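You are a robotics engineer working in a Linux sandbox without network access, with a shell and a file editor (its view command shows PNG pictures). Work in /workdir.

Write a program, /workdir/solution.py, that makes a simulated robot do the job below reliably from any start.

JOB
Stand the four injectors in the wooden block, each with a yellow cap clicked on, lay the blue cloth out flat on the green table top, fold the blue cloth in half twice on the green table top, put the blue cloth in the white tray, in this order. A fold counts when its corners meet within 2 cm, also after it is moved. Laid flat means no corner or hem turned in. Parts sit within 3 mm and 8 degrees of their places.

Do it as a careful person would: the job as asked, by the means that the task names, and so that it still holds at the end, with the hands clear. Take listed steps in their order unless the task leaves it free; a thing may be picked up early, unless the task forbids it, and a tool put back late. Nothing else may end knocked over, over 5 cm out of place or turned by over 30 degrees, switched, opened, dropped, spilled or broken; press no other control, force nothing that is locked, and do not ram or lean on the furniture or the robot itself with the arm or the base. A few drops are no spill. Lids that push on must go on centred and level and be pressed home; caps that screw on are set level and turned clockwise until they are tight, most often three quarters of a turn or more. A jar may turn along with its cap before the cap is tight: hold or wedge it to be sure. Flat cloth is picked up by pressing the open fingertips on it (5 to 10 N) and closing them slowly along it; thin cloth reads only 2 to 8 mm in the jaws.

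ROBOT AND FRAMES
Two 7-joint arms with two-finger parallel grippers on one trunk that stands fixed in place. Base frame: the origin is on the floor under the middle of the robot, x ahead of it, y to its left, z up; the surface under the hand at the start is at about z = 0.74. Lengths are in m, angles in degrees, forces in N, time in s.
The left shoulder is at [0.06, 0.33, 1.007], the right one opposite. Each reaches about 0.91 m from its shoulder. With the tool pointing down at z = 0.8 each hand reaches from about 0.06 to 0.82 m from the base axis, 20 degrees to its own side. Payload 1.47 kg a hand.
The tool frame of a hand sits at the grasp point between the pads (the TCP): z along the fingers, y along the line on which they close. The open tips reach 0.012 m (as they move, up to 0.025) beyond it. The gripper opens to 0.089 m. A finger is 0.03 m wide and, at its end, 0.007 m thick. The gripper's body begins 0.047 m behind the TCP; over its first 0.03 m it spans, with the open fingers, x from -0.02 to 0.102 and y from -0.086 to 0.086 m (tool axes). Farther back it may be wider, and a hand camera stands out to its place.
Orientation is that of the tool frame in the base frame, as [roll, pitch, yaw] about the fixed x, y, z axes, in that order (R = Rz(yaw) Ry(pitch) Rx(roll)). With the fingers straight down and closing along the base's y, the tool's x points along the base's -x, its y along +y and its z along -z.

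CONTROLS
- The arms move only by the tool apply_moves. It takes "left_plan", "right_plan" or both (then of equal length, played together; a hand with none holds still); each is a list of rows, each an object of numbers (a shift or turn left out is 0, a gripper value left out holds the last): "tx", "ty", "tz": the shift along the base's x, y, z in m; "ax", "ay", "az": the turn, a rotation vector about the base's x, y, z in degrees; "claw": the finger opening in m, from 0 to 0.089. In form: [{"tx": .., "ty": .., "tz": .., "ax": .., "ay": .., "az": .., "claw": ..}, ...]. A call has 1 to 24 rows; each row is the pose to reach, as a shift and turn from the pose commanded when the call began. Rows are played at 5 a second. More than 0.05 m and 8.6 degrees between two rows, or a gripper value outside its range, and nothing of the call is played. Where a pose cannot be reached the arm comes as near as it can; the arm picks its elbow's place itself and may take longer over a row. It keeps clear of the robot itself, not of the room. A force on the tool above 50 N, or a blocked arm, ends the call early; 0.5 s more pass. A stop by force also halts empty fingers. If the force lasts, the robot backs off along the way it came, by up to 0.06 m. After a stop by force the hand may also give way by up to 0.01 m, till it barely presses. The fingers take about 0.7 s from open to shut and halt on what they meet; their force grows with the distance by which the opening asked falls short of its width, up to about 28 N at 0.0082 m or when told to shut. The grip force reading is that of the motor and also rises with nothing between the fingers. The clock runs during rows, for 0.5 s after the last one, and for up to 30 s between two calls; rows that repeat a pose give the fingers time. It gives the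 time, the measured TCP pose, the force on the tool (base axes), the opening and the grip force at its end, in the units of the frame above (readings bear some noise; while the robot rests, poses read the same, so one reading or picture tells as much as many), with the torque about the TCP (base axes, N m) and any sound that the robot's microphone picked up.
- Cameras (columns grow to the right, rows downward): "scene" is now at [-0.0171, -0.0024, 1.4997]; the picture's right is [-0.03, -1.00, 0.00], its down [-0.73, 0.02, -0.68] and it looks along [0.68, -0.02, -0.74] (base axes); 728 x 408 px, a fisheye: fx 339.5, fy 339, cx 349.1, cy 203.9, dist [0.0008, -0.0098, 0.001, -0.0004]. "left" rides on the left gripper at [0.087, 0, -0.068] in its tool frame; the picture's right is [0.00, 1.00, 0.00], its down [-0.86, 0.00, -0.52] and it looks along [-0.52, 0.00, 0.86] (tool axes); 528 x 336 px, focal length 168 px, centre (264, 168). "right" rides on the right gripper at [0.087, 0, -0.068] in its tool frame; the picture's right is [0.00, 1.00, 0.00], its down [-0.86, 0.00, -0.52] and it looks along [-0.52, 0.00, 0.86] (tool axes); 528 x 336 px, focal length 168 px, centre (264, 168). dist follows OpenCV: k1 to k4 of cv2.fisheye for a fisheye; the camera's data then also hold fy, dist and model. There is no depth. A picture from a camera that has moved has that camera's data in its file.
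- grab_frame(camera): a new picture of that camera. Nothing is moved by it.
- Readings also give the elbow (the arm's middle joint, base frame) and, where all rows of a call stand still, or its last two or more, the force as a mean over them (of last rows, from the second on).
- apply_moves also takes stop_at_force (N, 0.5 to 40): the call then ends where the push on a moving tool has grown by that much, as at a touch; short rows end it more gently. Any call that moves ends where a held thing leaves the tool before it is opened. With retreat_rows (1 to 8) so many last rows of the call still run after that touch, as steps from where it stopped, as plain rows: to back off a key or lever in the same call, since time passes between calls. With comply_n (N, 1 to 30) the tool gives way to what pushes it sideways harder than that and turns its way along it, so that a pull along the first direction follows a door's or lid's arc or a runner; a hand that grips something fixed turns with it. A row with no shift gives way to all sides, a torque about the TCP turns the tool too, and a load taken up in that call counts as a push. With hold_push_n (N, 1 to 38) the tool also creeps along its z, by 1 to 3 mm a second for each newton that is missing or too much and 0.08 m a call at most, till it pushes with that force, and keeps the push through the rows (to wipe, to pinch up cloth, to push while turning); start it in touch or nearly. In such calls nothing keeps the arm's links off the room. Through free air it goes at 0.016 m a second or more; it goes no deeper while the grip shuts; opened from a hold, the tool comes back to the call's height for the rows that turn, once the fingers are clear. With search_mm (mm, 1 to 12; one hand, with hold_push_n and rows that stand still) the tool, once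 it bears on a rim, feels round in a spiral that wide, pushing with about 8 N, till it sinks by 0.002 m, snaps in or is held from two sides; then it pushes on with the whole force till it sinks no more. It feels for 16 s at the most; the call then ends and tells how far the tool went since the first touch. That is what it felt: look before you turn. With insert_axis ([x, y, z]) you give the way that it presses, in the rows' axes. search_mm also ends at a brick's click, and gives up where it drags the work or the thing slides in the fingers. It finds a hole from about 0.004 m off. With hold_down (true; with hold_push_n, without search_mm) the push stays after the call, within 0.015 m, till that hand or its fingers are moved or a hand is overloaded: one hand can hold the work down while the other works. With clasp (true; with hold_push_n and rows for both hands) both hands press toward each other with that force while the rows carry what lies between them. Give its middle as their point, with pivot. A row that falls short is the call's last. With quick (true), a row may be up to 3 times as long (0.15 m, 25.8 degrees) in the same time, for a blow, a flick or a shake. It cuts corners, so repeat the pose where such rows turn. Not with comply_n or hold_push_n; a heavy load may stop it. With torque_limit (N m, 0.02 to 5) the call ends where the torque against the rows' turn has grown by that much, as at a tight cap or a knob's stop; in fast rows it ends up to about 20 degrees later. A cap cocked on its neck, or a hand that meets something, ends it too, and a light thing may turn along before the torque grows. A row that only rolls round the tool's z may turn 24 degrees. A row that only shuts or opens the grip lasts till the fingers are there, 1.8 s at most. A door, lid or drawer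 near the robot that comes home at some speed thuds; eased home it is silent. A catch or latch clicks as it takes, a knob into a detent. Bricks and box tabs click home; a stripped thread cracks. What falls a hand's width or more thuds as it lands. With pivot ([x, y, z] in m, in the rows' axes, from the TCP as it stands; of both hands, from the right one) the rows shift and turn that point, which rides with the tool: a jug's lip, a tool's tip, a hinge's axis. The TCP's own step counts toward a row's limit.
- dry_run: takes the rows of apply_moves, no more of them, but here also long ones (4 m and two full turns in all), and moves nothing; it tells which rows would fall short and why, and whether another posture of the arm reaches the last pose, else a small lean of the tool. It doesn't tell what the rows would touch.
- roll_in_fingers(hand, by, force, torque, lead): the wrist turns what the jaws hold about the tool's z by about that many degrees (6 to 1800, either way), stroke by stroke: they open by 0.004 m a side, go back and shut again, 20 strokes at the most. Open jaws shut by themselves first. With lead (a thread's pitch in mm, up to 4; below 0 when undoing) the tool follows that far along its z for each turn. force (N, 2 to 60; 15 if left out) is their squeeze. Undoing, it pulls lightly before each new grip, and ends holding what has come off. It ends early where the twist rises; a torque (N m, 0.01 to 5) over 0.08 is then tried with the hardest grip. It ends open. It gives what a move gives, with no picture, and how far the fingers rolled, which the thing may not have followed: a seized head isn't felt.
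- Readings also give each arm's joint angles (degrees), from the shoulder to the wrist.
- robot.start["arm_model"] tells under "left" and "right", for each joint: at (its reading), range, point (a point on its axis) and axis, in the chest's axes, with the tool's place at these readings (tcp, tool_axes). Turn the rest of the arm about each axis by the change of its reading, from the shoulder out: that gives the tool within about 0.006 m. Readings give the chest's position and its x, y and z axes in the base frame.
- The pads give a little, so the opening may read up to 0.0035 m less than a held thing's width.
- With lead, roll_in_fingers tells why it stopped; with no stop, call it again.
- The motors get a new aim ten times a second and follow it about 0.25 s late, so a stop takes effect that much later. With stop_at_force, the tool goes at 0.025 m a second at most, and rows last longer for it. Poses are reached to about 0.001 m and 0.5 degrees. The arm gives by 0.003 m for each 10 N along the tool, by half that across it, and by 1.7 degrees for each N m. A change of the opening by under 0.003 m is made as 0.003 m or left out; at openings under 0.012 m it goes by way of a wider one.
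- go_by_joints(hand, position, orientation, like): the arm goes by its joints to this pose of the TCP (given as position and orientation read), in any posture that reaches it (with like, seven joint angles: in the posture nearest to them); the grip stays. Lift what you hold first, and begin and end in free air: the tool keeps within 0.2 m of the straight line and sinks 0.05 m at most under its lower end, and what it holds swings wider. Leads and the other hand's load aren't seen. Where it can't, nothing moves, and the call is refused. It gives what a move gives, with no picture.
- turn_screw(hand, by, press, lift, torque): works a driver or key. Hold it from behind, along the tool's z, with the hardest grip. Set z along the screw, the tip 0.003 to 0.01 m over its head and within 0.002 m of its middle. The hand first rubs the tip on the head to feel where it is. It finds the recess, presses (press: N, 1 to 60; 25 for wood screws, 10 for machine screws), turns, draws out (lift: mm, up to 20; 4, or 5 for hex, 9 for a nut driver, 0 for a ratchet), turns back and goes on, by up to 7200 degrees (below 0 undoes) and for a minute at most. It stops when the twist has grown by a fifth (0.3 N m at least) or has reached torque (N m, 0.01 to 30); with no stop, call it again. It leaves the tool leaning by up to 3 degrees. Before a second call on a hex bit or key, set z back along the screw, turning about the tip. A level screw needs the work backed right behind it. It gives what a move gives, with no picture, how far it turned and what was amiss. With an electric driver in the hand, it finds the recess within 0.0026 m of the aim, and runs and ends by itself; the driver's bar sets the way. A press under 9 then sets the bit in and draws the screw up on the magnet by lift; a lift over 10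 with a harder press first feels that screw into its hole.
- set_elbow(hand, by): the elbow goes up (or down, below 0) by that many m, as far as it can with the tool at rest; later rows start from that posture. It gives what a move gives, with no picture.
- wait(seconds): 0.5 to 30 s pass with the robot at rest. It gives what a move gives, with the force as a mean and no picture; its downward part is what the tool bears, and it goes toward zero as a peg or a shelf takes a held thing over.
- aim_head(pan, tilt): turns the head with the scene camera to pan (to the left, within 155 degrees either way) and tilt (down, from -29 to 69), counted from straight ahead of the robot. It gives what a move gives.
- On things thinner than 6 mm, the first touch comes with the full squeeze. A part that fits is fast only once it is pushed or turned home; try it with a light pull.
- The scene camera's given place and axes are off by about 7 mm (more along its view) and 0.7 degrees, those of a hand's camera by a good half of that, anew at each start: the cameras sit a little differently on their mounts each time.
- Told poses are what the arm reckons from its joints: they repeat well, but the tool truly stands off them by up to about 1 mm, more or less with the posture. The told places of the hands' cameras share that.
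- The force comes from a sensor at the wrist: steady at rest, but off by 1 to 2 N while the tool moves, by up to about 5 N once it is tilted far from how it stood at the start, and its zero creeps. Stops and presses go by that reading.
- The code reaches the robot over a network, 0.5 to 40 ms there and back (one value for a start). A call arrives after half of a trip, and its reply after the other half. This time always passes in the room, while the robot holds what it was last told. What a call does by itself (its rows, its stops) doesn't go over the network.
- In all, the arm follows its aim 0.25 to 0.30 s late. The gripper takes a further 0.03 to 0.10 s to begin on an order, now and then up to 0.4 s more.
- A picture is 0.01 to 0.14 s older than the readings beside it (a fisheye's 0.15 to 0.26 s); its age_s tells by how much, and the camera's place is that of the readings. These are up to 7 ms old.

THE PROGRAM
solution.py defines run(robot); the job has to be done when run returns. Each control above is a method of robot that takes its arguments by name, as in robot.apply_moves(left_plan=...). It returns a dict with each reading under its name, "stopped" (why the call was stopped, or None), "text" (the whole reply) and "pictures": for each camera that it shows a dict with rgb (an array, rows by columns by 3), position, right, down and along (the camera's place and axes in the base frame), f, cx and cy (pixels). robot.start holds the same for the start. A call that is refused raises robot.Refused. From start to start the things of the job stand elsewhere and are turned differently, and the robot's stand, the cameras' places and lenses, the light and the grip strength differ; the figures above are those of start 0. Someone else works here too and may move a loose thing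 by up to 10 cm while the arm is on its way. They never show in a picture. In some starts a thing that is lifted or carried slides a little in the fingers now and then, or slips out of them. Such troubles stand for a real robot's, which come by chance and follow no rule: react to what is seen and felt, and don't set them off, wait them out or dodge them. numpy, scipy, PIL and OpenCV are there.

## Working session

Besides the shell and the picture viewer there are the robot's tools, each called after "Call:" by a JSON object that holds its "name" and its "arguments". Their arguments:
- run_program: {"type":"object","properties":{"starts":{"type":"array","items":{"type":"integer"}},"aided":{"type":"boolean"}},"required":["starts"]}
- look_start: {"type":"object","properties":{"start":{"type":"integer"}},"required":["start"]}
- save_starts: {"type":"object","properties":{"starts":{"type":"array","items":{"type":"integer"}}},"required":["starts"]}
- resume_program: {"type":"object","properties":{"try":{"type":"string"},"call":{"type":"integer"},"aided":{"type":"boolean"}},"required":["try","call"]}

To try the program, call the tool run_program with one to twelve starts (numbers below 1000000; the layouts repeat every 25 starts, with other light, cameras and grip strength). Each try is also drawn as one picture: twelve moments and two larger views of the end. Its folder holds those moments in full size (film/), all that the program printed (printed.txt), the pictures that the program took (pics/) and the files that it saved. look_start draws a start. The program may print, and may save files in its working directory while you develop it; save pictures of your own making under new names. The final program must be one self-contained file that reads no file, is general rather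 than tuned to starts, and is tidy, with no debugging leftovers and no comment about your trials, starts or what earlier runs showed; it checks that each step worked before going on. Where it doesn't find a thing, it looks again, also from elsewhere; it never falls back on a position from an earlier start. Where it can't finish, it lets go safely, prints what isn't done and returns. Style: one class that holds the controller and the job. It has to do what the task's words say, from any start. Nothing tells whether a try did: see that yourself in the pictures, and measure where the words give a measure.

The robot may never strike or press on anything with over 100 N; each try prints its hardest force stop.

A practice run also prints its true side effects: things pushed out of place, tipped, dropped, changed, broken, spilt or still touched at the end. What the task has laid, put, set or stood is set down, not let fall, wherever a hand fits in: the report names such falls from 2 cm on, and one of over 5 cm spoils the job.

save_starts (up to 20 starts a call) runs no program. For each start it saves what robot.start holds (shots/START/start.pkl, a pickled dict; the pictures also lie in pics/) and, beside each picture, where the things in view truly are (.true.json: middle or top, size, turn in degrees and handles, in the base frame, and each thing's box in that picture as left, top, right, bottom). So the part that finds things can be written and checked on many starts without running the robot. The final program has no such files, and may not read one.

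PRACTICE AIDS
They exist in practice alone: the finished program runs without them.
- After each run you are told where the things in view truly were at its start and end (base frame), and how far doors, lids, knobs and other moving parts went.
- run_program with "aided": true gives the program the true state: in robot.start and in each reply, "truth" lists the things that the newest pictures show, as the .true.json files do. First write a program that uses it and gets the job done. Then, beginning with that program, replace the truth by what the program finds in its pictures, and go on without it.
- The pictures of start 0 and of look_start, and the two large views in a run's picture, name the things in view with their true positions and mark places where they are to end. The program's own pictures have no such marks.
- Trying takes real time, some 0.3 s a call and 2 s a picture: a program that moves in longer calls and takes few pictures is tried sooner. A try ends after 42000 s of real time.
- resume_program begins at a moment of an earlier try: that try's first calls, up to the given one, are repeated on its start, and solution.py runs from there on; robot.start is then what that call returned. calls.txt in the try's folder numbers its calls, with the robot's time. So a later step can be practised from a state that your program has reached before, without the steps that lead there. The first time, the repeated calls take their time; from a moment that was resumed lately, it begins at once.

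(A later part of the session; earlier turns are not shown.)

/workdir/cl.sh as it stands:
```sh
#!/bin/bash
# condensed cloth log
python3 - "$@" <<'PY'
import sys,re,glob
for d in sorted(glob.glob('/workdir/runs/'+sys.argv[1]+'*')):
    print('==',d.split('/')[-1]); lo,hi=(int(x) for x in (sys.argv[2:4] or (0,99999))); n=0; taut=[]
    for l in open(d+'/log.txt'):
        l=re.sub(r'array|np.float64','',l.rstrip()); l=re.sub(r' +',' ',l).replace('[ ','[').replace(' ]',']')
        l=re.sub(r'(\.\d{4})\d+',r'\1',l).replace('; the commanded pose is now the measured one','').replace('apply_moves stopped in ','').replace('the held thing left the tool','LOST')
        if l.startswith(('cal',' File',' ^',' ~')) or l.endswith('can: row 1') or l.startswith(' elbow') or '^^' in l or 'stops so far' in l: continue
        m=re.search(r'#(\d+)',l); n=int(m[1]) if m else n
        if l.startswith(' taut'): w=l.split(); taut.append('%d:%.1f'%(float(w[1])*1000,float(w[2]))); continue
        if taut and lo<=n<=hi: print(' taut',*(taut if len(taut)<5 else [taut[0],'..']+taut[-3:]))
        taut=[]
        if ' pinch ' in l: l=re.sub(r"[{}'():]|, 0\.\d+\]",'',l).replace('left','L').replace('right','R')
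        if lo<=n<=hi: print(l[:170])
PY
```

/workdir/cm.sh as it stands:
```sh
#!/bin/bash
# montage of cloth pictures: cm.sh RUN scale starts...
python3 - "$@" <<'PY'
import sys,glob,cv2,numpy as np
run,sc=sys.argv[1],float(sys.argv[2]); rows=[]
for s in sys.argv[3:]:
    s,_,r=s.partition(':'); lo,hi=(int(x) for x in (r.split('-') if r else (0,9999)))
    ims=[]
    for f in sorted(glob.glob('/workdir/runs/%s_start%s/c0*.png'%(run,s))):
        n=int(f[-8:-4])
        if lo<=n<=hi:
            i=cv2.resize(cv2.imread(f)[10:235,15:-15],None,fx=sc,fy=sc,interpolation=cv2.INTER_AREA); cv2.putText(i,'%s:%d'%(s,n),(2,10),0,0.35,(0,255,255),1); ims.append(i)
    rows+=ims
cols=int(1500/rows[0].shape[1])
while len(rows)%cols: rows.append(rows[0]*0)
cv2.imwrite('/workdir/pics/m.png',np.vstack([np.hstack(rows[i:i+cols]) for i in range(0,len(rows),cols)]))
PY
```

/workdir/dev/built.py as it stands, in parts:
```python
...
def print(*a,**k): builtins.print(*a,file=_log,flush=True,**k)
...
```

```bash
cd /workdir && for s in 175 177 178 179 181 182 183 184 186 187 188 189; do ./cl.sh 070_start$s | grep -B1 -E "^==| mis|tray" | grep -v '^--' | cut -c1-150; done
```

```text
== 070_start175
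#355 819s CLOTH 0.533 0.52 0.748 S320 (-126,159,8) (-126,157,1) (-128,-161,1) (-127,-157,3)
 mis1 0.0070
#375 864s CLOTH 0.285 0.28 0.783 S202 (-25,-87,10) (71,0,1) (-72,-143,1) (-46,-98,11)
 mis1 0.1510
 mis2 0.0709
#636 1496s CLOTH 0.532 0.53 0.748 S319 (-123,162,1) (-125,-157,1) (-126,-157,6) (-123,160,3)
 mis1 0.0070
#657 1549s CLOTH 0.302 0.29 0.765 S42 (-28,-119,1) (-33,-90,4) (-39,-85,10) (-43,-80,2)
 mis1 0.1709
 mis2 0.0320
== 070_start177
#242 542s CLOTH 0.531 0.5 0.745 S318 (-128,156,1) (-126,-162,2) (-127,-160,3) (-127,155,3)
 mis1 0.0050
#263 590s CLOTH 0.268 0.26 0.77 S27 (-32,-86,3) (-21,-100,4) (-38,-80,9) (-27,-83,1)
 mis1 0.1580
 mis2 0.0126
#277 614s CLOTH 0.267 0.26 0.77 S27 (-32,-86,3) (-21,-100,4) (-38,-80,9) (-27,-83,1)
 tray spare -0.335 -0.135 over -0.159 mis 0.0146 [0.7272 0.2952 0.762] -13.2619
#301 664s CLOTH 0.280 0.26 0.777 S35 (168,235,7) (177,224,11) (167,258,12) (173,235,5)
 tray spare 0.017 0.055 over 0.037 mis 0.0202 [0.7269 0.2951 0.762] -13.1666
== 070_start178
#280 621s CLOTH 0.530 0.53 0.748 S315 (-124,156,8) (-127,158,2) (-126,-157,1) (-127,-155,4)
 mis1 0.0061
#299 667s CLOTH 0.272 0.27 0.756 S14 (-37,-75,1) (-32,-88,1) (-37,-89,2) (-37,-86,7)
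 mis1 0.1590
 mis2 0.0040
#313 691s CLOTH 0.274 0.27 0.756 S14 (-37,-75,1) (-32,-88,1) (-37,-89,2) (-37,-86,7)
 tray spare -0.270 -0.103 over -0.106 mis 0.0060 [0.6933 0.2148 0.762] -1.8989
#337 738s CLOTH 0.249 0.24 0.778 S10 (158,202,5) (160,203,7) (156,204,9) (157,209,12)
 tray spare 0.024 0.062 over 0.052 mis 0.0220 [0.6932 0.2149 0.762] -1.8899
== 070_start179
#230 525s CLOTH 0.530 0.53 0.748 S319 (-125,157,1) (-126,-161,1) (-124,-162,2) (-125,154,3)
 mis1 0.0070
#250 571s CLOTH 0.260 0.26 0.774 S63 (-147,-88,4) (-113,-96,2) (-122,-87,4) (-84,-84,1)
 mis1 0.1829
 mis2 0.0279
#835 2016s CLOTH 0.528 0.52 0.757 S322 (-112,166,6) (-125,157,3) (-124,-156,8) (-127,-149,1)
 mis1 0.0110
#856 2069s CLOTH 0.269 0.26 0.77 S22 (-143,-78,2) (-130,-75,1) (-129,-84,12) (-123,-87,3)
 mis1 0.1769
 mis2 0.0219
== 070_start181
#384 894s CLOTH 0.530 0.53 0.748 S318 (-127,158,2) (-126,157,1) (-127,-160,1) (-124,-158,7)
 mis1 0.0059
#404 946s CLOTH 0.312 0.3 0.759 S54 (-57,-75,4) (-28,-121,1) (-38,-90,7) (-37,-84,12)
 mis1 0.1730
 mis2 0.0340
#901 2173s CLOTH 0.526 0.5 0.756 S318 (-129,-156,7) (-115,-159,1) (-126,156,1) (-124,159,2)
 mis1 0.0057
#921 2224s CLOTH 0.275 0.27 0.766 S18 (-40,-87,12) (-25,-92,3) (-34,-90,3) (-33,-86,1)
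 mis1 0.1629
 mis2 0.0083
#935 2249s CLOTH 0.275 0.27 0.766 S18 (-40,-87,12) (-25,-92,3) (-34,-90,3) (-33,-86,1)
 tray spare -0.285 -0.122 over -0.123 mis 0.0100 [0.6571 0.2636 0.762] 1.6665
#959 2295s CLOTH 0.273 0.27 0.764 S17 (170,231,15) (185,226,8) (177,228,7) (178,227,6)
 tray spare 0.023 0.048 over 0.044 mis 0.0133 [0.657 0.2633 0.762] 1.5455
== 070_start182
#235 514s CLOTH 0.533 0.5 0.745 S317 (-127,158,1) (-127,-159,1) (-125,-158,3) (-126,156,3)
 mis1 0.0059
#255 564s CLOTH 0.283 0.28 0.763 S24 (-85,-102,1) (-78,-85,6) (-75,-87,7) (-82,-78,1)
 mis1 0.1729
 mis2 0.0179
#268 587s CLOTH 0.282 0.28 0.763 S24 (-85,-102,1) (-78,-85,6) (-75,-87,7) (-82,-78,1)
 tray spare -0.348 -0.155 over -0.165 mis 0.0179 [0.778 0.2658 0.762] -13.6903
#292 632s CLOTH 0.289 0.25 0.781 S21 (173,227,5) (183,241,9) (185,239,10) (182,246,5)
 tray spare 0.018 0.053 over 0.021 mis 0.0265 [0.7781 0.2656 0.762] -13.7003
== 070_start183
#275 602s CLOTH 0.529 0.52 0.748 S317 (-122,159,1) (-127,-157,2) (-128,-155,8) (-121,160,3)
 mis1 0.0072
#296 655s CLOTH 0.274 0.27 0.771 S43 (-114,-121,1) (-126,-92,6) (-134,-84,11) (-119,-82,1)
 mis1 0.1749
 mis2 0.0200
#798 1901s CLOTH 0.526 0.52 0.749 S318 (-127,158,3) (-126,-158,5) (-126,-160,2) (-126,157,1)
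 mis1 0.0059
#819 1955s CLOTH 0.265 0.26 0.799 S22 (-134,-76,1) (-119,-90,10) (-121,-91,1) (-123,-90,1)
 mis1 0.1769
 mis2 0.0219
== 070_start184
#496 1175s CLOTH 0.532 0.5 0.747 S317 (-127,-159,1) (-126,-158,5) (-127,158,3) (-126,157,1)
 mis1 0.0050
#516 1224s CLOTH 0.287 0.27 0.775 S33 (-29,-107,2) (-32,-88,8) (-42,-80,2) (-20,-105,1)
 mis1 0.1545
 mis2 0.0200
== 070_start186
#262 567s CLOTH 0.527 0.49 0.75 S318 (-126,-158,6) (-123,156,3) (-124,158,1) (-125,-160,5)
 mis1 0.0059
#283 616s CLOTH 0.268 0.25 0.77 S35 (-129,-85,9) (-128,-80,1) (-137,-83,1) (-102,-85,1)
 mis1 0.1629
 mis2 0.0133
#297 640s CLOTH 0.274 0.25 0.77 S35 (-129,-85,9) (-128,-80,1) (-137,-83,1) (-102,-85,1)
 tray spare -0.344 -0.162 over -0.167 mis 0.0140 [0.8686 0.1818 0.762] -11.7115
#321 691s CLOTH 0.269 0.26 0.776 S27 (165,245,12) (174,239,6) (161,248,5) (177,226,5)
 tray spare 0.018 0.059 over 0.023 mis 0.0270 [0.8683 0.1818 0.762] -11.6491
== 070_start187
#219 482s CLOTH 0.536 0.53 0.748 S319 (-123,160,1) (-127,-155,1) (-126,-159,7) (-124,156,2)
 mis1 0.0090
#239 530s CLOTH 0.267 0.26 0.789 S206 (25,33,1) (37,-173,1) (-33,-75,27) (-43,-89,12)
 mis1 0.1685
 mis2 0.0717
#498 1185s CLOTH 0.531 0.53 0.749 S318 (-125,-158,3) (-127,154,9) (-128,160,1) (-127,-157,1)
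 mis1 0.0071
#518 1237s CLOTH 0.273 0.27 0.766 S18 (-36,-87,9) (-33,-81,1) (-33,-89,4) (-25,-97,1)
 mis1 0.1628
 mis2 0.0098
#531 1260s CLOTH 0.276 0.27 0.766 S18 (-36,-87,9) (-33,-81,1) (-33,-89,4) (-25,-97,1)
 tray spare -0.284 -0.121 over -0.142 mis 0.0110 [0.7227 0.3083 0.762] 4.1746
#555 1311s CLOTH 0.271 0.26 0.773 S21 (180,251,9) (191,237,5) (189,236,7) (194,235,8)
 tray spare 0.019 0.054 over 0.040 mis 0.0125 [0.7224 0.3082 0.762] 4.2858
== 070_start188
#581 1342s CLOTH 0.535 0.53 0.752 S319 (-123,162,12) (-122,156,8) (-126,-157,1) (-126,-155,3)
 mis1 0.0074
#602 1390s CLOTH 0.263 0.25 0.774 S58 (-125,-77,1) (-78,-59,1) (-122,-96,3) (-126,-88,4)
 mis1 0.1765
 mis2 0.0215
== 070_start189
#451 1073s CLOTH 0.529 0.53 0.749 S319 (-125,-153,7) (-126,160,7) (-126,163,1) (-126,-156,1)
 mis1 0.0050
#471 1121s CLOTH 0.272 0.25 0.757 S11 (-80,-84,11) (-78,-79,1) (-76,-88,2) (-77,-88,5)
 mis1 0.1569
 mis2 0.0060
#484 1143s CLOTH 0.272 0.25 0.757 S11 (-80,-84,11) (-78,-79,1) (-76,-88,2) (-77,-88,5)
 tray spare -0.318 -0.130 over -0.146 mis 0.0059 [0.7699 0.2077 0.762] -13.1066
#507 1188s CLOTH 0.278 0.26 0.77 S32 (161,241,14) (170,212,5) (170,213,7) (169,214,10)
 tray spare 0.014 0.053 over 0.043 mis 0.0147 [0.7701 0.2076 0.762] -13.0808
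```

```bash
cd /workdir; ls dev; ls runs | tr '\n' ' ' | cut -c1-3000
```

```text
00_head.py
02_pictures.py
03_shapes.py
04_finding.py
05_planning.py
06_cloth.py
10_motion.py
11_looking.py
12_handling.py
13_injectors.py
14_cloth.py
15_folding.py
base0.py
build.py
built.py
caps.py
dbg.py
e1.py
e10.py
e11.py
e12.py
e13.py
e14.py
e15.py
e16.py
e17.py
e18.py
e19.py
e2.py
e20.py
e21.py
e22.py
e23.py
e24.py
e25.py
e26.py
e27.py
e28.py
e29.py
e3.py
e30.py
e31.py
e32.py
e33.py
e34.py
e35.py
e36.py
e4.py
e5.py
e6.py
e7.py
e8.py
e9.py
ecommon.py
ed.py
fake.py
mont.py
off.py
old14.txt
old14b.txt
old14c.txt
old15.txt
old15b.txt
old15c.txt
old15d.txt
old15e.txt
old15z.txt
old_15_folding.txt
r6.py
r7.py
show.py
t1.py
t2.py
t3.py
t4.py
tcommon.py
002_start0 003_start0 004_start1 004_start2 004_start5 005_start1 005_start5 006_start1 006_start2 006_start5 006_start7 007_start1 007_start2 007_start5 007_start7 008_start5 009_start7 010_start5 011_start5 012_start5 013_start5 014_start5 015_start5 016_start5 017_start5 018_start5 019_start5 020_start5 021_start0 021_start1 021_start10 021_start11 021_start12 021_start2 021_start3 021_start4 021_start6 021_start7 021_start8 021_start9 022_start1 023_start1 024_start13 024_start5 025_start2 026_start25 026_start27 026_start28 026_start29 026_start31 026_start32 026_start33 026_start34 026_start35 026_start36 026_start37 026_start39 027_start26 027_start27 027_start28 027_start29 027_start37 027_start39 028_start52 028_start53 028_start54 028_start60 028_start62 028_start64 029_start53 029_start54 029_start60 029_start62 029_start64 030_start1 030_start13 030_start4 030_start5 030_start6 030_start8 031_start1 031_start13 031_start2 031_start3 031_start4 031_start5 031_start6 031_start8 032_start25 032_start26 032_start27 032_start28 032_start29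 032_start30 032_start31 032_start32 032_start33 032_start35 032_start37 032_start38 033_start0 033_start1 033_start2 033_start4 033_start6 033_start7 034_start7 035_start7 036_start7 037_start75 037_start76 037_start78 037_start79 037_start80 037_start81 037_start83 037_start84 037_start86 037_start87 037_start88 037_start89 038_start100 038_start101 038_start102 038_start104 038_start105 038_start106 038_start107 038_start110 038_start111 038_start113 038_start114 038_start83 039_start101 040_start113 041_start125 041_start126 041_start127 041_start128 041_start129 041_start131 041_start132 041_start133 041_start135 041_start136 041_start138 041_start139 042_start126 043_start126 044_start126 045_start126 046_start126 047_start126 048_start126 049_start126 050_start126 051_start150 051_start151 051_start152 051_start153 051_start154 051_start156 051_start157 051_start158 051_start159 051_start161 051_start163 051_start164 052_start126 053_start126 054_start157 055_start157 056_start157 057_start157 058_start157 059_start157 060_start126 061_start126 062_start126 063_start126 064_start126 065_start126 066_start126 067_start126 068_start126 069_start126 070_start175 070_start177 070_start178 070_start179 070_start181 070_start182 070_start183 070_start184 070_start186 070_start187 070_start188 070_start189 
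```

```bash
cd /workdir && ./cm.sh 070 0.9 175:370-380 175:650-660 177:260-265 178:295-300 179:248-252 179:850-860 181:400-405 181:920-925 182:250-258 183:290-297 183:815-820 184:510-517 186:280-285 187:235-240 187:515-520 188:600-605 189:470-472; cat dev/dbg.py
```

```text
import time, pickle, builtins, os
np.set_printoptions(precision=4,suppress=True,linewidth=200,legacy='1.25')
_log=open('log.txt','w')
def print(*a,**k): builtins.print(*a,file=_log,flush=True,**k)
START=int(os.getcwd().split('start')[-1]) if 'start' in os.getcwd() else 0
DEBUG=1
class Dbg(Job):
    truth=None; n=0; limit=900; dumps=0
    def call(s,name,**k):
        s.n+=1
        if s.n>s.limit: raise RuntimeError('call limit')
        o=Job.call(s,name,**k)
        if o.get('truth'):
            s.truth=o['truth']
            for t in s.truth: s.seen[t['name'],tuple(t.get('centre',()))]=t
        if o.get('stopped') and not k.get('stop_at_force'): print('  #%d STOP'%s.n,name,o['stopped'])
        for line in o['text'].split('\n'):
            if line.strip() and line!='taken' and not line.startswith(('stopped in','left_','right_','clock','chest','head pan','left joints','right joints','truth','stops so far','hardest press')): print('  #%d TEXT'%s.n,line[:300])
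        return o
    def follow(s,paths,**k):
        ok=Job.follow(s,paths,**k)
        if not ok and not s.state.get('stopped') and max(np.linalg.norm(s.position(h)-(p[-1][0] if isinstance(p[-1],tuple) else p[-1])) for h,p in paths.items())>0.012:
            for h in paths: print('  #%d SHORT'%s.n,h,paths[h][-1][0],s.position(h),s.joints(h))
        return ok
    def true(s,n): return [t for t in (s.truth or s.robot.start.get('truth') or []) if t['name']==n]
    def survey(s):
        Job.survey(s); sc=s.scene; b=sc.boxes['board'].top
        T=[t for t in s.seen.values()] if s.truth else []
        I=lambda v:'(%s)'%','.join('%d'%round(x) for x in v)
        out=[]
        for t in sc.things:
            if t.seat[0]=='loose':
                e=''
                c=[x for x in T if t.kind in x['name'] and 'board' not in x['name']]
                if c:
                    x=min(c,key=lambda x:np.linalg.norm(t.place-x['centre'])); d=np.linalg.norm(t.place-x['centre'])
                    if 0.03>d>0.0045: e+='!err%d'%(d*1000)
                    if abs(np.degrees(np.arccos(np.clip(t.axis[2],-1,1)))-x['tilt'])>12 and d<0.03: e+='!tilt%d'%x['tilt']
                out.append(t.kind[0]+I((t.place-b)*1000)+('^' if t.axis[2]>.9 else 'v' if t.axis[2]<-.9 else '%d'%bearing(t.axis))+e)
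        print('#%d S%d blk%s%.0f'%(s.n,len(sc.views),I((sc.boxes['block'].top-b)[:2]*1000),sc.boxes['block'].yaw),''.join(t.kind[0]+t.seat[0][0]+str(t.seat[1]) for t in sc.things if t.seat[0]!='loose'),*out)
        if s.dumps<getattr(s,'maxdumps',0) or len(sc.things)!=8 and s.dumps<3:
            s.dumps+=1; pickle.dump(dict(pics=[v.picture for v in sc.views],mount=s.mounts['left'],gain=s.gains['left'],truth=T,boxes=sc.boxes,edges=sc.edges,area=sc.area,heaps=sc.heaps,things=sc.things),open('survey%d.pkl'%s.n,'wb'))
        s.seen={}; s.save()
    def save(s):
        sc=Record(**{k:v for k,v in vars(s.scene).items() if k!='views'})
        pickle.dump(dict({k:v for k,v in vars(s).items() if k not in ('robot','state','scene','seen','truth','n','limit','cloth')},scene=sc),open('st%d.pkl'%s.n,'wb'))
    def load(s,f): vars(s).update(pickle.load(open('/workdir/runs/'+f+'.pkl','rb')))
    def take(s,p):
        A=lambda m:'(%d,%d,%d)'%tuple(Rotation.from_matrix(m@DOWN).as_euler('ZYX',degrees=True).round()); I=lambda v:'(%s)'%','.join('%d'%round(x*1000) for x in v); b=s.scene.boxes['board'].top
        print('  #%d TAKE'%s.n,p.thing.kind[0]+I(p.thing.place-b),'c%.1f'%p.cost,A(p.axes),'->',A(p.axes_there),I(p.goal.place-b),'E'*p.hold.endwise,I([p.hold.along,p.hold.local[0],p.hold.opening]))
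        return Job.take(s,p)
    seen={}
    def pic(s,c): return s.call('grab_frame',camera=c)['pictures'][c]
    def see_cloth(s,*a,**k):
        c=Job.see_cloth(s,*a,**k); t=s.true('blue cloth'); I=lambda v:'(%s)'%','.join('%d'%round(x*1000) for x in v)
        print('#%d %.0fs CLOTH %.3f'%(s.n,s.state['clock'],c.share),*([t[0]['lies_open'],t[0]['top_z'],'S%.0f'%(1000*spread(np.array(t[0]['own_corners'])))]+[I(k-s.spot) for k in t[0]['own_corners']] if t else []))
        g=level_grid(s.spot,(0.25,0.3),0.002); im=from_above(c.views[-1],g)[0].clip(0,255).astype(np.uint8).copy(); P=lambda p:tuple(int(x) for x in ((np.array(p)-g[0,0])[1::-1]/0.002).round())
        for k,a in sharp_tips(c): cv2.circle(im,P(k),2,(255,255,0) if a<120 else (0,0,0),1)
        for k in (t[0]['own_corners'] if t else []): cv2.circle(im,P(k),1,(255,0,0),-1)
        cv2.imwrite('c%04d.png'%s.n,im[::-1,::-1,::-1]); s.outline=c.outline; s.save()
        return c
    def cl(s,tag='',cam='scene'):
        s.pic(cam)
        for c in s.true('blue cloth'):
            print('#%d %.0f %s'%(s.n,s.state['clock'],tag),*['(%s)'%','.join('%d'%round(x*1000) for x in k-s.spot) for k in c['own_corners']],'w',s.width('left'),s.width('right'))
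            return np.array(c['own_corners'])
def spread(k): return max(np.linalg.norm(a-b) for a in k for b in k)
def polar(j,tag,out,hand='right'):
    j.pic(hand); K=np.array(j.true('blue cloth')[0]['own_corners']); R=K-K.mean(0)
    print('#%d %s S%.0f lat'%(j.n,tag,spread(K)*1000),*(R@np.cross(UP,out)*1000).round().astype(int),'rad',*(R@out*1000).round().astype(int),'z',*((K[:,2]-.74)*1000).round().astype(int),'at',*((K.mean(0)-j.spot)[:2]*1000).round().astype(int)); return K
def closeup(j,tip,out,hand='right',name=None):
    v=j.watch(hand,at(tip,tip[2]+0.12),tip+lattice((-.04,.04),(-.04,.04),[0]),attitude(bearing(-out),-15))
    g=tip+(level_grid(np.zeros(3),0.06,0.0005))@spin([0,0,np.radians(bearing(-out))]).T-out*0.02
    im=from_above(v,g)[0]; cv2.imwrite('k%04d.png'%j.n,np.clip(im*(130/np.percentile(im,70)),0,255).astype(np.uint8)[::-1,::-1,::-1])
```

View /workdir/pics/m.png

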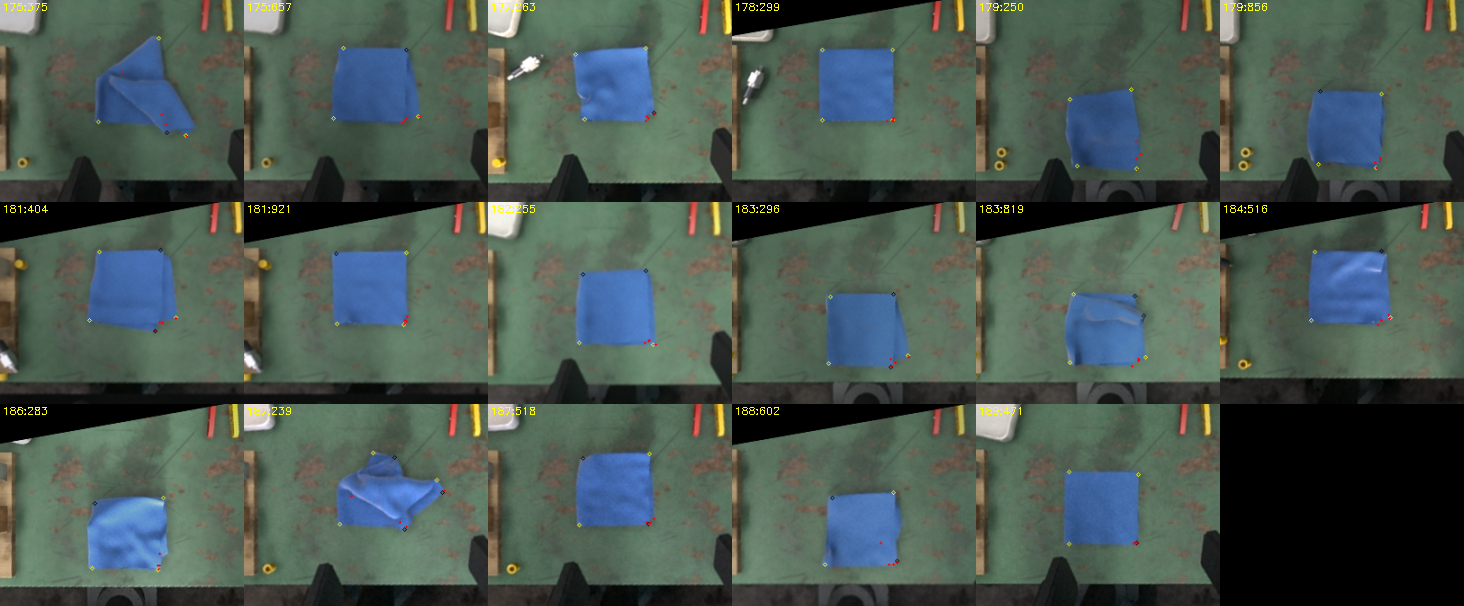

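```bash
cd /workdir && ls -lt dev/old15* dev/e2[0-9].py dev/e3*.py | awk '{print $6,$7,$8,$9}' | tr '\n' ';'; for r in 052 053 054 055 056 057 058 059; do ./cl.sh ${r}_ | cut -c1-140 | head -14; done
```

```text
Jan 3 16:41 dev/e36.py;Jan 3 16:08 dev/e35.py;Jan 3 15:47 dev/old15e.txt;Jan 3 15:36 dev/e34.py;Jan 3 15:36 dev/old15d.txt;Jan 3 15:31 dev/e33.py;Jan 3 15:21 dev/e32.py;Jan 3 15:04 dev/e31.py;Jan 3 14:28 dev/e30.py;Jan 3 14:28 dev/old15z.txt;Jan 3 14:06 dev/e29.py;Jan 3 14:06 dev/old15c.txt;Jan 3 12:49 dev/e21.py;Jan 3 12:41 dev/e28.py;Jan 3 12:29 dev/e27.py;Jan 3 12:13 dev/e26.py;Jan 3 12:09 dev/e25.py;Jan 3 11:51 dev/e24.py;Jan 3 10:49 dev/e23.py;Jan 3 10:33 dev/e22.py;Jan 3 09:06 dev/old15b.txt;Jan 3 08:17 dev/e20.py;Jan 3 07:50 dev/old15.txt;Jan 2 07:04 dev/e3.py;== 052_start126
{}
#6 333s CLOTH 1.037 0.99 0.751 (158,-159,6) (-158,-154,2) (-151,159,11) (161,156,1)
 fold1 [0. -0.12 0.] 1.33
 #12 pinch L [0.005, 0.139, -91, 0.0024, R [-0. , -0.137, -91, 0.0027
#25 392s CLOTH 0.530 0.51 0.754 (-141,-279,1) (-140,-276,5) (-136,36,14) (-141,38,6)
 fold2 1 4 0.81
 #31 pinch L [-0.117, 0.016, 311, 0.0057, R [-0.008, 0.012, 37, 0.0033
#32 414 pinched (-143,-262,1) (-141,-258,5) (-141,35,29) (-136,33,26) w 0.0057 0.0033
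 tips [-117 16 9] [-8 12 13] S298
#35 419 hang (93,72,30) (58,74,62) (109,56,337) (106,52,333) w 0.0036 0.0033
 tips [90 34 315] [90 -73 315] S308
#38 423 lay (21,84,4) (-56,91,1) (-167,56,152) (-170,52,149) w 0.0036 0.0033
 tips [-189 34 136] [-189 -75 135] S242
== 053_start126
{}
#6 386s CLOTH 0.535 0.49 0.754 (-99,-158,1) (-102,-157,6) (-101,157,11) (-102,156,5)
> 7 start S315 (0,158,11) (-1,156,5) (2,-158,1) (-1,-156,6) 0.0885 0.0885
 #12 pinch R [0.036, 0.001, 1, 0.0033
> 13 far S297 (1,147,12) (-2,149,7) (1,-149,1) (0,-147,5) 0.0885 0.0033
> 16 tilt S295 (2,145,12) (-2,148,7) (1,-147,1) (-1,-145,5) 0.0885 0.0033
> 21 over S295 (2,145,12) (-2,148,7) (1,-147,1) (-1,-145,5) 0.0597 0.0033
> 23 shut S283 (5,135,12) (5,142,6) (-3,-141,1) (-5,-137,4) 0.0111 0.0033
> 25 hang S70 (11,15,14) (12,33,1) (-7,-20,4) (-16,-29,19) 0.0111 0.0033
> 29 end S40 (7,12,1) (15,-21,1) (-9,1,4) (-13,8,7) 0.0225 0.0225
== 054_start157
> {}
> press S318 (-4,154,4) (-4,158,3) (0,-159,1) (1,-160,2) 0.0693 0.0689 F [-1.1 2.1 9.6] T [0.09 0.14 -0.02] z-2.3 r0.1
> shut S260 (-3,121,4) (-1,129,4) (6,-131,1) (5,-130,3) 0.004 0.004 F [1.1 -0.1 8.4] T [-0.03 0.05 -0.02] z4.1 r-0.6
> hang S29 (6,14,23) (13,20,6) (4,3,15) (0,0,23) 0.004 0.004
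> laid S24 (-2,21,1) (5,-2,1) (0,1,3) (0,0,4) 0.004 0.004
> end S25 (-3,21,1) (5,-3,1) (0,0,3) (0,0,5) 0.022 0.022
== 055_start157
> {'split': 1, 'lay': 0}
> press S319 (-4,154,4) (-4,159,3) (-1,-159,1) (0,-160,2) 0.0693 0.0689 F [-1.7 1.6 10.5] T [0.1 0.15 0.] z-2.4 r0.1
> shut S299 (-5,142,4) (-5,147,3) (2,-151,1) (3,-152,2) 0.0473 0.0473 F [0.3 1.3 10.] T [-0.01 0.07 -0.02] z2.2 r-0.0
> shut S275 (-6,129,4) (-6,134,3) (3,-140,1) (4,-141,2) 0.026 0.0264 F [0.7 -0.1 9.8] T [0.05 0.08 -0.03] z4.1 r-0.3
> shut S260 (-3,120,4) (-2,129,4) (4,-131,1) (4,-129,3) 0.004 0.0044 F [-0.2 -0.4 9.4] T [-0.02 0.06 -0.03] z3.9 r-0.3
== 056_start157
> {'far': 'left', 'turn': 12, 'roll': 45}
> press S318 (-3,154,4) (-3,159,4) (-1,-158,1) (0,-159,2) 0.0689 0.0693 F [-2.8 -1.9 10.8] T 0.0
> shut S255 (-2,124,4) (-2,129,3) (-1,-125,1) (0,-126,2) 0.0044 0.0044 F [-0.3 -1. 8.7] T 0.15
 #11 TEXT left hand out of reach, approached as far as the arm can: row 9 (row 9: the arm is stretched; short by 0.016 m and 0.0 degrees)
 #11 SHORT left [0.5893 -0.1925 0.9098] [0.5522 -0.1042 0.9113] [35.8 66.7 1.9 21.8 11.8 103.3 50.2]
 #11 SHORT right [0.4733 -0.2171 0.9109] [0.4429 -0.1439 0.9134] [33. -7.3 -6.3 135.3 -3.1 48. -163.4]
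> hang S30 (1,26,30) (0,30,22) (4,14,19) (0,0,25) 0.0044 0.0044
 #15 TEXT left hand out of reach, approached as far as the arm can: row 1 (row 1: the arm is stretched; short by 0.024 m and 0.0 degrees)
 #15 SHORT left [0.538 0.049 0.7658] [0.5516 -0.1055 0.9112] [35.8 65.5 2.3 24. 11.5 102.2 50.2]
 #15 SHORT right [0.4218 0.0251 0.7666] [0.4509 -0.1624 0.9091] [31.7 -7.2 -8. 136. -2.5 46.8 -166.8]
> laid S30 (-5,26,26) (-6,29,18) (-1,16,15) (0,0,20) 0.0044 0.0044
 #18 TEXT left hand out of reach, approached as far as the arm can: row 1 (row 1: the arm is stretched; short by 0.013 m and 0.0 degrees)
 #18 SHORT left 0.5655 [0.5518 -0.1037 0.9125] [35.2 64. 4. 26.6 10.1 101.2 50.3]
== 057_start157
> {'bias': 1}
> press S319 (-4,154,4) (-4,159,3) (0,-159,1) (0,-160,2) 0.0689 0.0689 F [-1.7 1.8 9.1] T 0.11
> shut S255 (-5,151,5) (-5,156,4) (3,-99,1) (4,-99,3) 0.004 0.004 F [0.7 -2.1 8.1] T -0.05
> hang S31 (10,17,23) (13,23,5) (3,6,16) (0,0,21) 0.004 0.004
> laid S27 (-3,17,1) (9,-7,1) (-1,-1,3) (0,0,5) 0.0044 0.0044
> end S27 (-3,17,1) (9,-7,1) (-1,-2,3) (0,0,5) 0.022 0.0224
== 058_start157
> {'one': 1, 'dn': 0.06, 'ln': 0, 'roll': 45, 'turn': 0}
 #3 TEXT left hand out of reach, approached as far as the arm can: row 6 (row 6: the arm would meet the other arm; short by 0.014 m and 8.0 
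 #3 SHORT left [0.4415 -0.0345 0.835] [0.4354 0.023 0.8881] [38.1 8.2 0.9 120.7 0.7 51.1 -104.1]
> press S318 (-4,154,4) (-3,158,3) (-1,-159,1) (0,-160,2) 0.0689 0.0884 F [-1.4 1.9 9.2] T 0.06
> shut S251 (-5,120,4) (-5,124,4) (-2,-126,1) (-1,-127,2) 0.004 0.0884 F [0.2 1.9 8.5] T 0.04
> hang S14 (10,9,26) (2,10,24) (7,1,21) (0,0,28) 0.004 0.0884
> laid S11 (1,8,1) (-1,0,1) (2,-3,4) (0,0,5) 0.0035 0.0884
> end S11 (1,8,1) (-1,0,1) (2,-3,4) (0,0,6) 0.0216 0.0884
== 059_start157
> {}
 #7 pinch L [-0.038, -0.027, -1, 0.0079
> hang2 S12 (2,11,19) (-5,9,15) (-3,1,16) (0,0,22) (-70,-216,22) 0.0079 0.91 0.1
> laid S9 (3,1,1) (2,-6,1) (1,-6,6) (0,0,7) (-77,-91,7) 0.0084 0.765 0.26
> bent S9 (4,2,1) (3,-6,1) (2,-5,5) (0,0,7) (-76,-91,7) 0.004 0.782 0.21
#23 680s CLOTH 0.267 0.26 0.757 (-71,-105,1) (-72,-105,5) (-73,-101,7) (-71,-98,1)
> fold S8 (2,3,1) (2,-4,1) (1,-4,5) (0,0,7) (-73,-101,7) 0.0889 0.757 0.26
> near S8 (2,3,1) (2,-4,1) (1,-4,5) (0,0,7) (-73,-101,7) 0.0356 0.757 0.26
> under S9 (2,4,1) (2,-4,1) (1,-4,5) (0,0,7) (-74,-108,7) 0.0356 0.763 0.25
 retake 12 0 0.26 0 0.0048 [0.1 0.8 0.5]
> shut S9 (2,3,1) (2,-4,1) (1,-4,6) (0,0,7) (-75,-111,7) 0.0048 0.768 0.24
> side S8 (3,3,1) (1,-4,1) (0,-3,5) (0,0,7) (137,21,7) 0.0048 0.8 0.2
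#42 712s CLOTH 0.274 0.26 0.761 (235,195,5) (234,194,9) (234,196,11) (234,200,5)
```

```bash
cd /workdir && cat dev/10_motion.py; python3 -c "import mujoco; print(mujoco.__version__)"; nproc; free -g; which gcc g++ cc clang; pip list 2>/dev/null | head -40
```

```text
class Job:
    """The controller of the two arms, and the job that they do."""

    def __init__(self, robot):
        self.robot = robot
        self.state = robot.start
        self.models = {hand: Record(**{key: np.array(value, float) for key, value in robot.start["arm_model"][hand].items()})
                       for hand in HANDS}
        self.chest = np.array(robot.start["chest position"], float)
        self.mounts = {hand: np.zeros(6) for hand in HANDS}
        self.gains = {hand: np.ones(3, np.float32) for hand in HANDS}
        self.scene = Record(table=0.74, boxes={}, things=[], heaps=[], edges=None, area=None)
        self.heard = ""
        self.least_room = ROOMY
        self.failed = []
        self.doubted = []
        self.slid = {}
        self.clicked = set()
        self.spot = None
        self.taken = None
        self.facing = {}
        self.steps_done = 0

    # ------------------------------------------------------------------ readings

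    def call(self, name, **arguments):
        reply = getattr(self.robot, name)(**arguments)
        if "left_position" in reply:
            self.state = reply
        self.heard += "".join(line for line in reply["text"].splitlines() if line.startswith("heard"))
        return reply

    def position(self, hand):
        return np.array(self.state[hand + "_position"], float)

    def axes(self, hand):
        return Rotation.from_euler("xyz", self.state[hand + "_orientation"], degrees=True).as_matrix()

    def joints(self, hand):
        return np.array(self.state[hand + "_joint angles"], float)

    def width(self, hand):
        return self.state[hand + "_gripper_width"]

    def force(self, hand):
        return np.array(self.state[hand + "_force"], float)

    # ------------------------------------------------------------------ postures

    def azimuth(self, hand, place):
        """The direction from the hand's shoulder to a place."""
        return bearing(np.asarray(place) - self.chest - self.models[hand].point[0])

    def posture(self, hand, place, axes, near=None):
        """The joint angles of the plain elbow-up posture for a pose, or None; near is a posture to go on from."""
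        if near is None:
            swing = self.azimuth(hand, place - 0.2 * axes[:, 2])
            twist = wrap(bearing(axes[:, 0] + np.cross(axes[:, 1], -UP)) - swing)
            joints = np.array([-SIDE[hand] * swing, 0.0, 0.0, 110.0, 0.0, 70.0, SIDE[hand] * twist])
        else:
            joints = np.array(near, float)
        moving = [0, 1, 3, 4, 5, 6]
        for _ in range(30):
            reached, turned, jacobian, _ = arm_chain(self.models[hand], joints)
            miss = np.r_[place - self.chest - reached, cv2.Rodrigues(axes @ turned.T)[0][:, 0]]
            if np.abs(miss).max() < 0.001:
                if near is None:
                    joints[6] = wrap(joints[6])
                return joints
            part = jacobian[:, moving]
            change = np.degrees(np.linalg.solve(part.T @ part + 1e-4 * np.eye(6), part.T @ miss))
            joints[moving] += change * min(1.0, 20.0 / np.abs(change).max())
        return None

    def path_strain(self, hand, poses):
        """The worst strain of the arm along a path of poses."""
        joints, worst = None, 0.0
        for place, axes in self.between(poses, 0.06, 20.0):
            joints = self.posture(hand, place, axes, joints)
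            if joints is not None and place is poses[0][0] and apart(place, self.position(hand)) < 0.002:
                joints[6] = self.joints(hand)[6] + wrap(joints[6] - self.joints(hand)[6])
            worst = max(worst, strain(joints))
            if worst > 2:
                break
        return worst

    def leaning(self, hand, place, axes, beyond=0.0, elbow=58):
        """The pose with the TCP, or a point beyond it, at a place, leaning out or in only as much as the reach demands."""
        across = heading(self.azimuth(hand, place) - 90)
        for lean in range(0, 76, 4) if apart(place, self.chest + self.models[hand].point[0]) > 0.4 else range(0, -62, -4):
            turned = spin(across * np.radians(lean)) @ axes
            if within_reach(self.posture(hand, place - beyond * turned[:, 2], turned), elbow):
                break
        return place - beyond * turned[:, 2], turned

    # ------------------------------------------------------------------ moving

    @staticmethod
    def steps(start, end, step, turn):
        angle = Rotation.from_matrix(end[1] @ start[1].T).magnitude()
        return max(int(np.ceil(max(np.linalg.norm(end[0] - start[0]) / step, np.degrees(angle) / turn) - 1e-6)), 1)

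    @staticmethod
    def leg(start, end, count):
        vector = Rotation.from_matrix(end[1] @ start[1].T).as_rotvec()
        return [(start[0] + (end[0] - start[0]) * part, spin(vector * part) @ start[1])
                for part in np.arange(1, count + 1) / count]

    def between(self, poses, step, turn):
        """The poses along a path, no farther apart than a step and a turn."""
        return poses[:1] + [pose for start, end in zip(poses, poses[1:])
                            for pose in self.leg(start, end, self.steps(start, end, step, turn))]

    def pose(self, hand):
        return self.position(hand), self.axes(hand)

    def follow(self, paths, step=0.04, claws=None, **options):
        """Lead the hands together through their waypoints, each a pose or a place; tell whether they got there."""
        while True:
            ends, tracks = {hand: self.pose(hand) for hand in paths}, {hand: [] for hand in paths}
            for points in zip(*paths.values()):
                starts = ends
                ends = {hand: (np.asarray(point[0], float), point[1]) if isinstance(point, tuple)
                        else (np.asarray(point, float), starts[hand][1]) for hand, point in zip(paths, points)}
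                count = max(self.steps(starts[hand], ends[hand], step, 7.5) for hand in paths)
                for hand in paths:
                    tracks[hand] += self.leg(starts[hand], ends[hand], count)
            plans = {}
            for hand, track in tracks.items():
                place, axes = self.pose(hand)
                rows = [dict(zip(("tx", "ty", "tz", "ax", "ay", "az"), map(float, np.r_[
                    goal - place, Rotation.from_matrix(turned @ axes.T).as_rotvec(degrees=True)]))) for goal, turned in track[:22]]
                if claws and hand in claws:
                    rows = [dict(row, claw=float(claws[hand])) for row in rows]
                plans[hand + "_plan"] = rows + rows[-1:] * (2 if len(track) <= 22 else 0)
            if self.call("apply_moves", **plans, **options)["stopped"]:
                return False
            missed = max(np.linalg.norm(self.position(hand) - track[:22][-1][0]) for hand, track in tracks.items())
            paths = {hand: track[22:] for hand, track in tracks.items()}
            if missed > 0.04 or not any(paths.values()):
                return missed < 0.005

    def move(self, hand, place, axes=None, claw=None, **options):
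        goal = (place, self.axes(hand) if axes is None else axes)
        return self.follow({hand: [goal]}, claws=None if claw is None else {hand: claw}, **options)

    def shift(self, hand, by, **options):
        return self.move(hand, self.position(hand) + by, **options)

    def grip(self, hands, opening):
        hands = [hands] if isinstance(hands, str) else hands
        self.call("apply_moves", **{hand + "_plan": [{"claw": float(opening)}] for hand in hands})

    def swing(self, hand, place, axes):
        """Go by the joints, through free air, to a pose in the plain posture; tell whether the arm could."""
        joints = self.posture(hand, np.asarray(place, float), axes)
        try:
            if joints is not None:
                self.call("go_by_joints", hand=hand, position=[float(v) for v in place], like=[float(v) for v in joints],
                          orientation=[float(v) for v in Rotation.from_matrix(axes).as_euler("xyz", degrees=True)])
        except self.robot.Refused:
            if DEBUG: print('  swing refused')
            return False
        return joints is not None

    def raise_elbow(self, hand):
        """The elbow sags outward as the arm works, which costs reach; put it back on top."""
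        if abs(np.prod(np.sin(np.radians(self.joints(hand)[1:3])))) > 0.35:
            self.call("set_elbow", hand=hand, by=0.3)

    def route(self, room, body, poses, low):
        """A path raised to pass over all that lies below it: on one level, or low, with the lie of the land."""
        steps = self.between(poses, 0.012, 7.0)
        places, heights = np.array([place for place, _ in steps]), np.zeros(len(steps))
        ends = places[[0, -1], 2]
        points = placed(body, [(at(place, 0), axes) for place, axes in steps])
        for level in np.arange(ends.min() + 0.25, ends.min() - 0.001, -0.01):
            unknown = heights == 0
            if unknown.any():
                heights[unknown] = np.where(clearance(room, points[unknown] + UP * level) < 0.012, level + 0.01, 0)
        heights = ndimage.maximum_filter1d(np.maximum(heights, ends.min()), 3)
        if not low:
            return [(at(place, max(place[2], heights.max())), axes) for place, axes in poses]
        heights[[0, -1]] = np.maximum(heights[[0, -1]], ends)
        order = np.arange(len(steps))
        heights = (heights - 0.012 * np.abs(order[:, None] - order)).max(axis=1)
        return [(at(place, height), axes) for (place, axes), height in zip(steps, heights)]

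    def travel(self, hand, goal, opening=None, held=None):
        """Take a hand to a pose by a way that is clear and easy on the arm; what it holds goes low and slowly."""
        start, room = self.pose(hand), obstacles(self.scene, *([held.thing] if held else []))
        widths = np.linspace(self.width(hand), self.width(hand) if opening is None else opening, 3)
        body = np.vstack([gripper_points(width) for width in set(widths.round(3))] + ([held.skin] if held else []))
        middle, options = (start[0] + goal[0]) / 2, []
        for twist in (None, 0, 60, -60, 110, -110):
            midway = [] if twist is None else [self.leaning(hand, middle, attitude(self.azimuth(hand, middle) + twist))]
            way = self.route(room, body, [start, *midway, goal], held)
            options.append((self.path_strain(hand, [start, *way, goal]), way))
            if options[-1][0] < 1.05:
                break
        worst, way = min(options, key=lambda option: option[0])
        tight = clearance(room, placed(body, [start, goal])) < 0.012
        if tight[0]:
            self.move(hand, *way[0], step=0.015, stop_at_force=15)
        self.raise_elbow(hand)
        high = max(goal[0][2], self.scene.table + 0.24)
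        if worst > 0.2 + max(1.4, *(strain(self.posture(hand, *end)) for end in (start, goal))):
            self.move(hand, *self.leaning(hand, at(start[0], max(start[0][2], high)), start[1]))
            if not self.swing(hand, *self.leaning(hand, at(goal[0], high), goal[1])):
                return False
            way = way[-1:]
        way = way if held else [pose for pose in way for _ in range(2)]
        arrived = self.follow({hand: way + ([] if tight[1] else [goal])}, step=0.018 if held else 0.04,
                              claws=None if opening is None else {hand: opening})
        self.raise_elbow(hand)
        return self.move(hand, *goal, step=0.015, stop_at_force=8) if arrived and tight[1] else arrived
3.10.0
2
               total        used        free      shared  buff/cache   available
Mem:               3           0           3           0           0           3
Swap:              0           0           0which: no gcc in (/usr/local/sbin:/usr/local/bin:/usr/sbin:/usr/bin:/sbin:/bin)
which: no g++ in (/usr/local/sbin:/usr/local/bin:/usr/sbin:/usr/bin:/sbin:/bin)
which: no cc in (/usr/local/sbin:/usr/local/bin:/usr/sbin:/usr/bin:/sbin:/bin)
which: no clang in (/usr/local/sbin:/usr/local/bin:/usr/sbin:/usr/bin:/sbin:/bin)
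```

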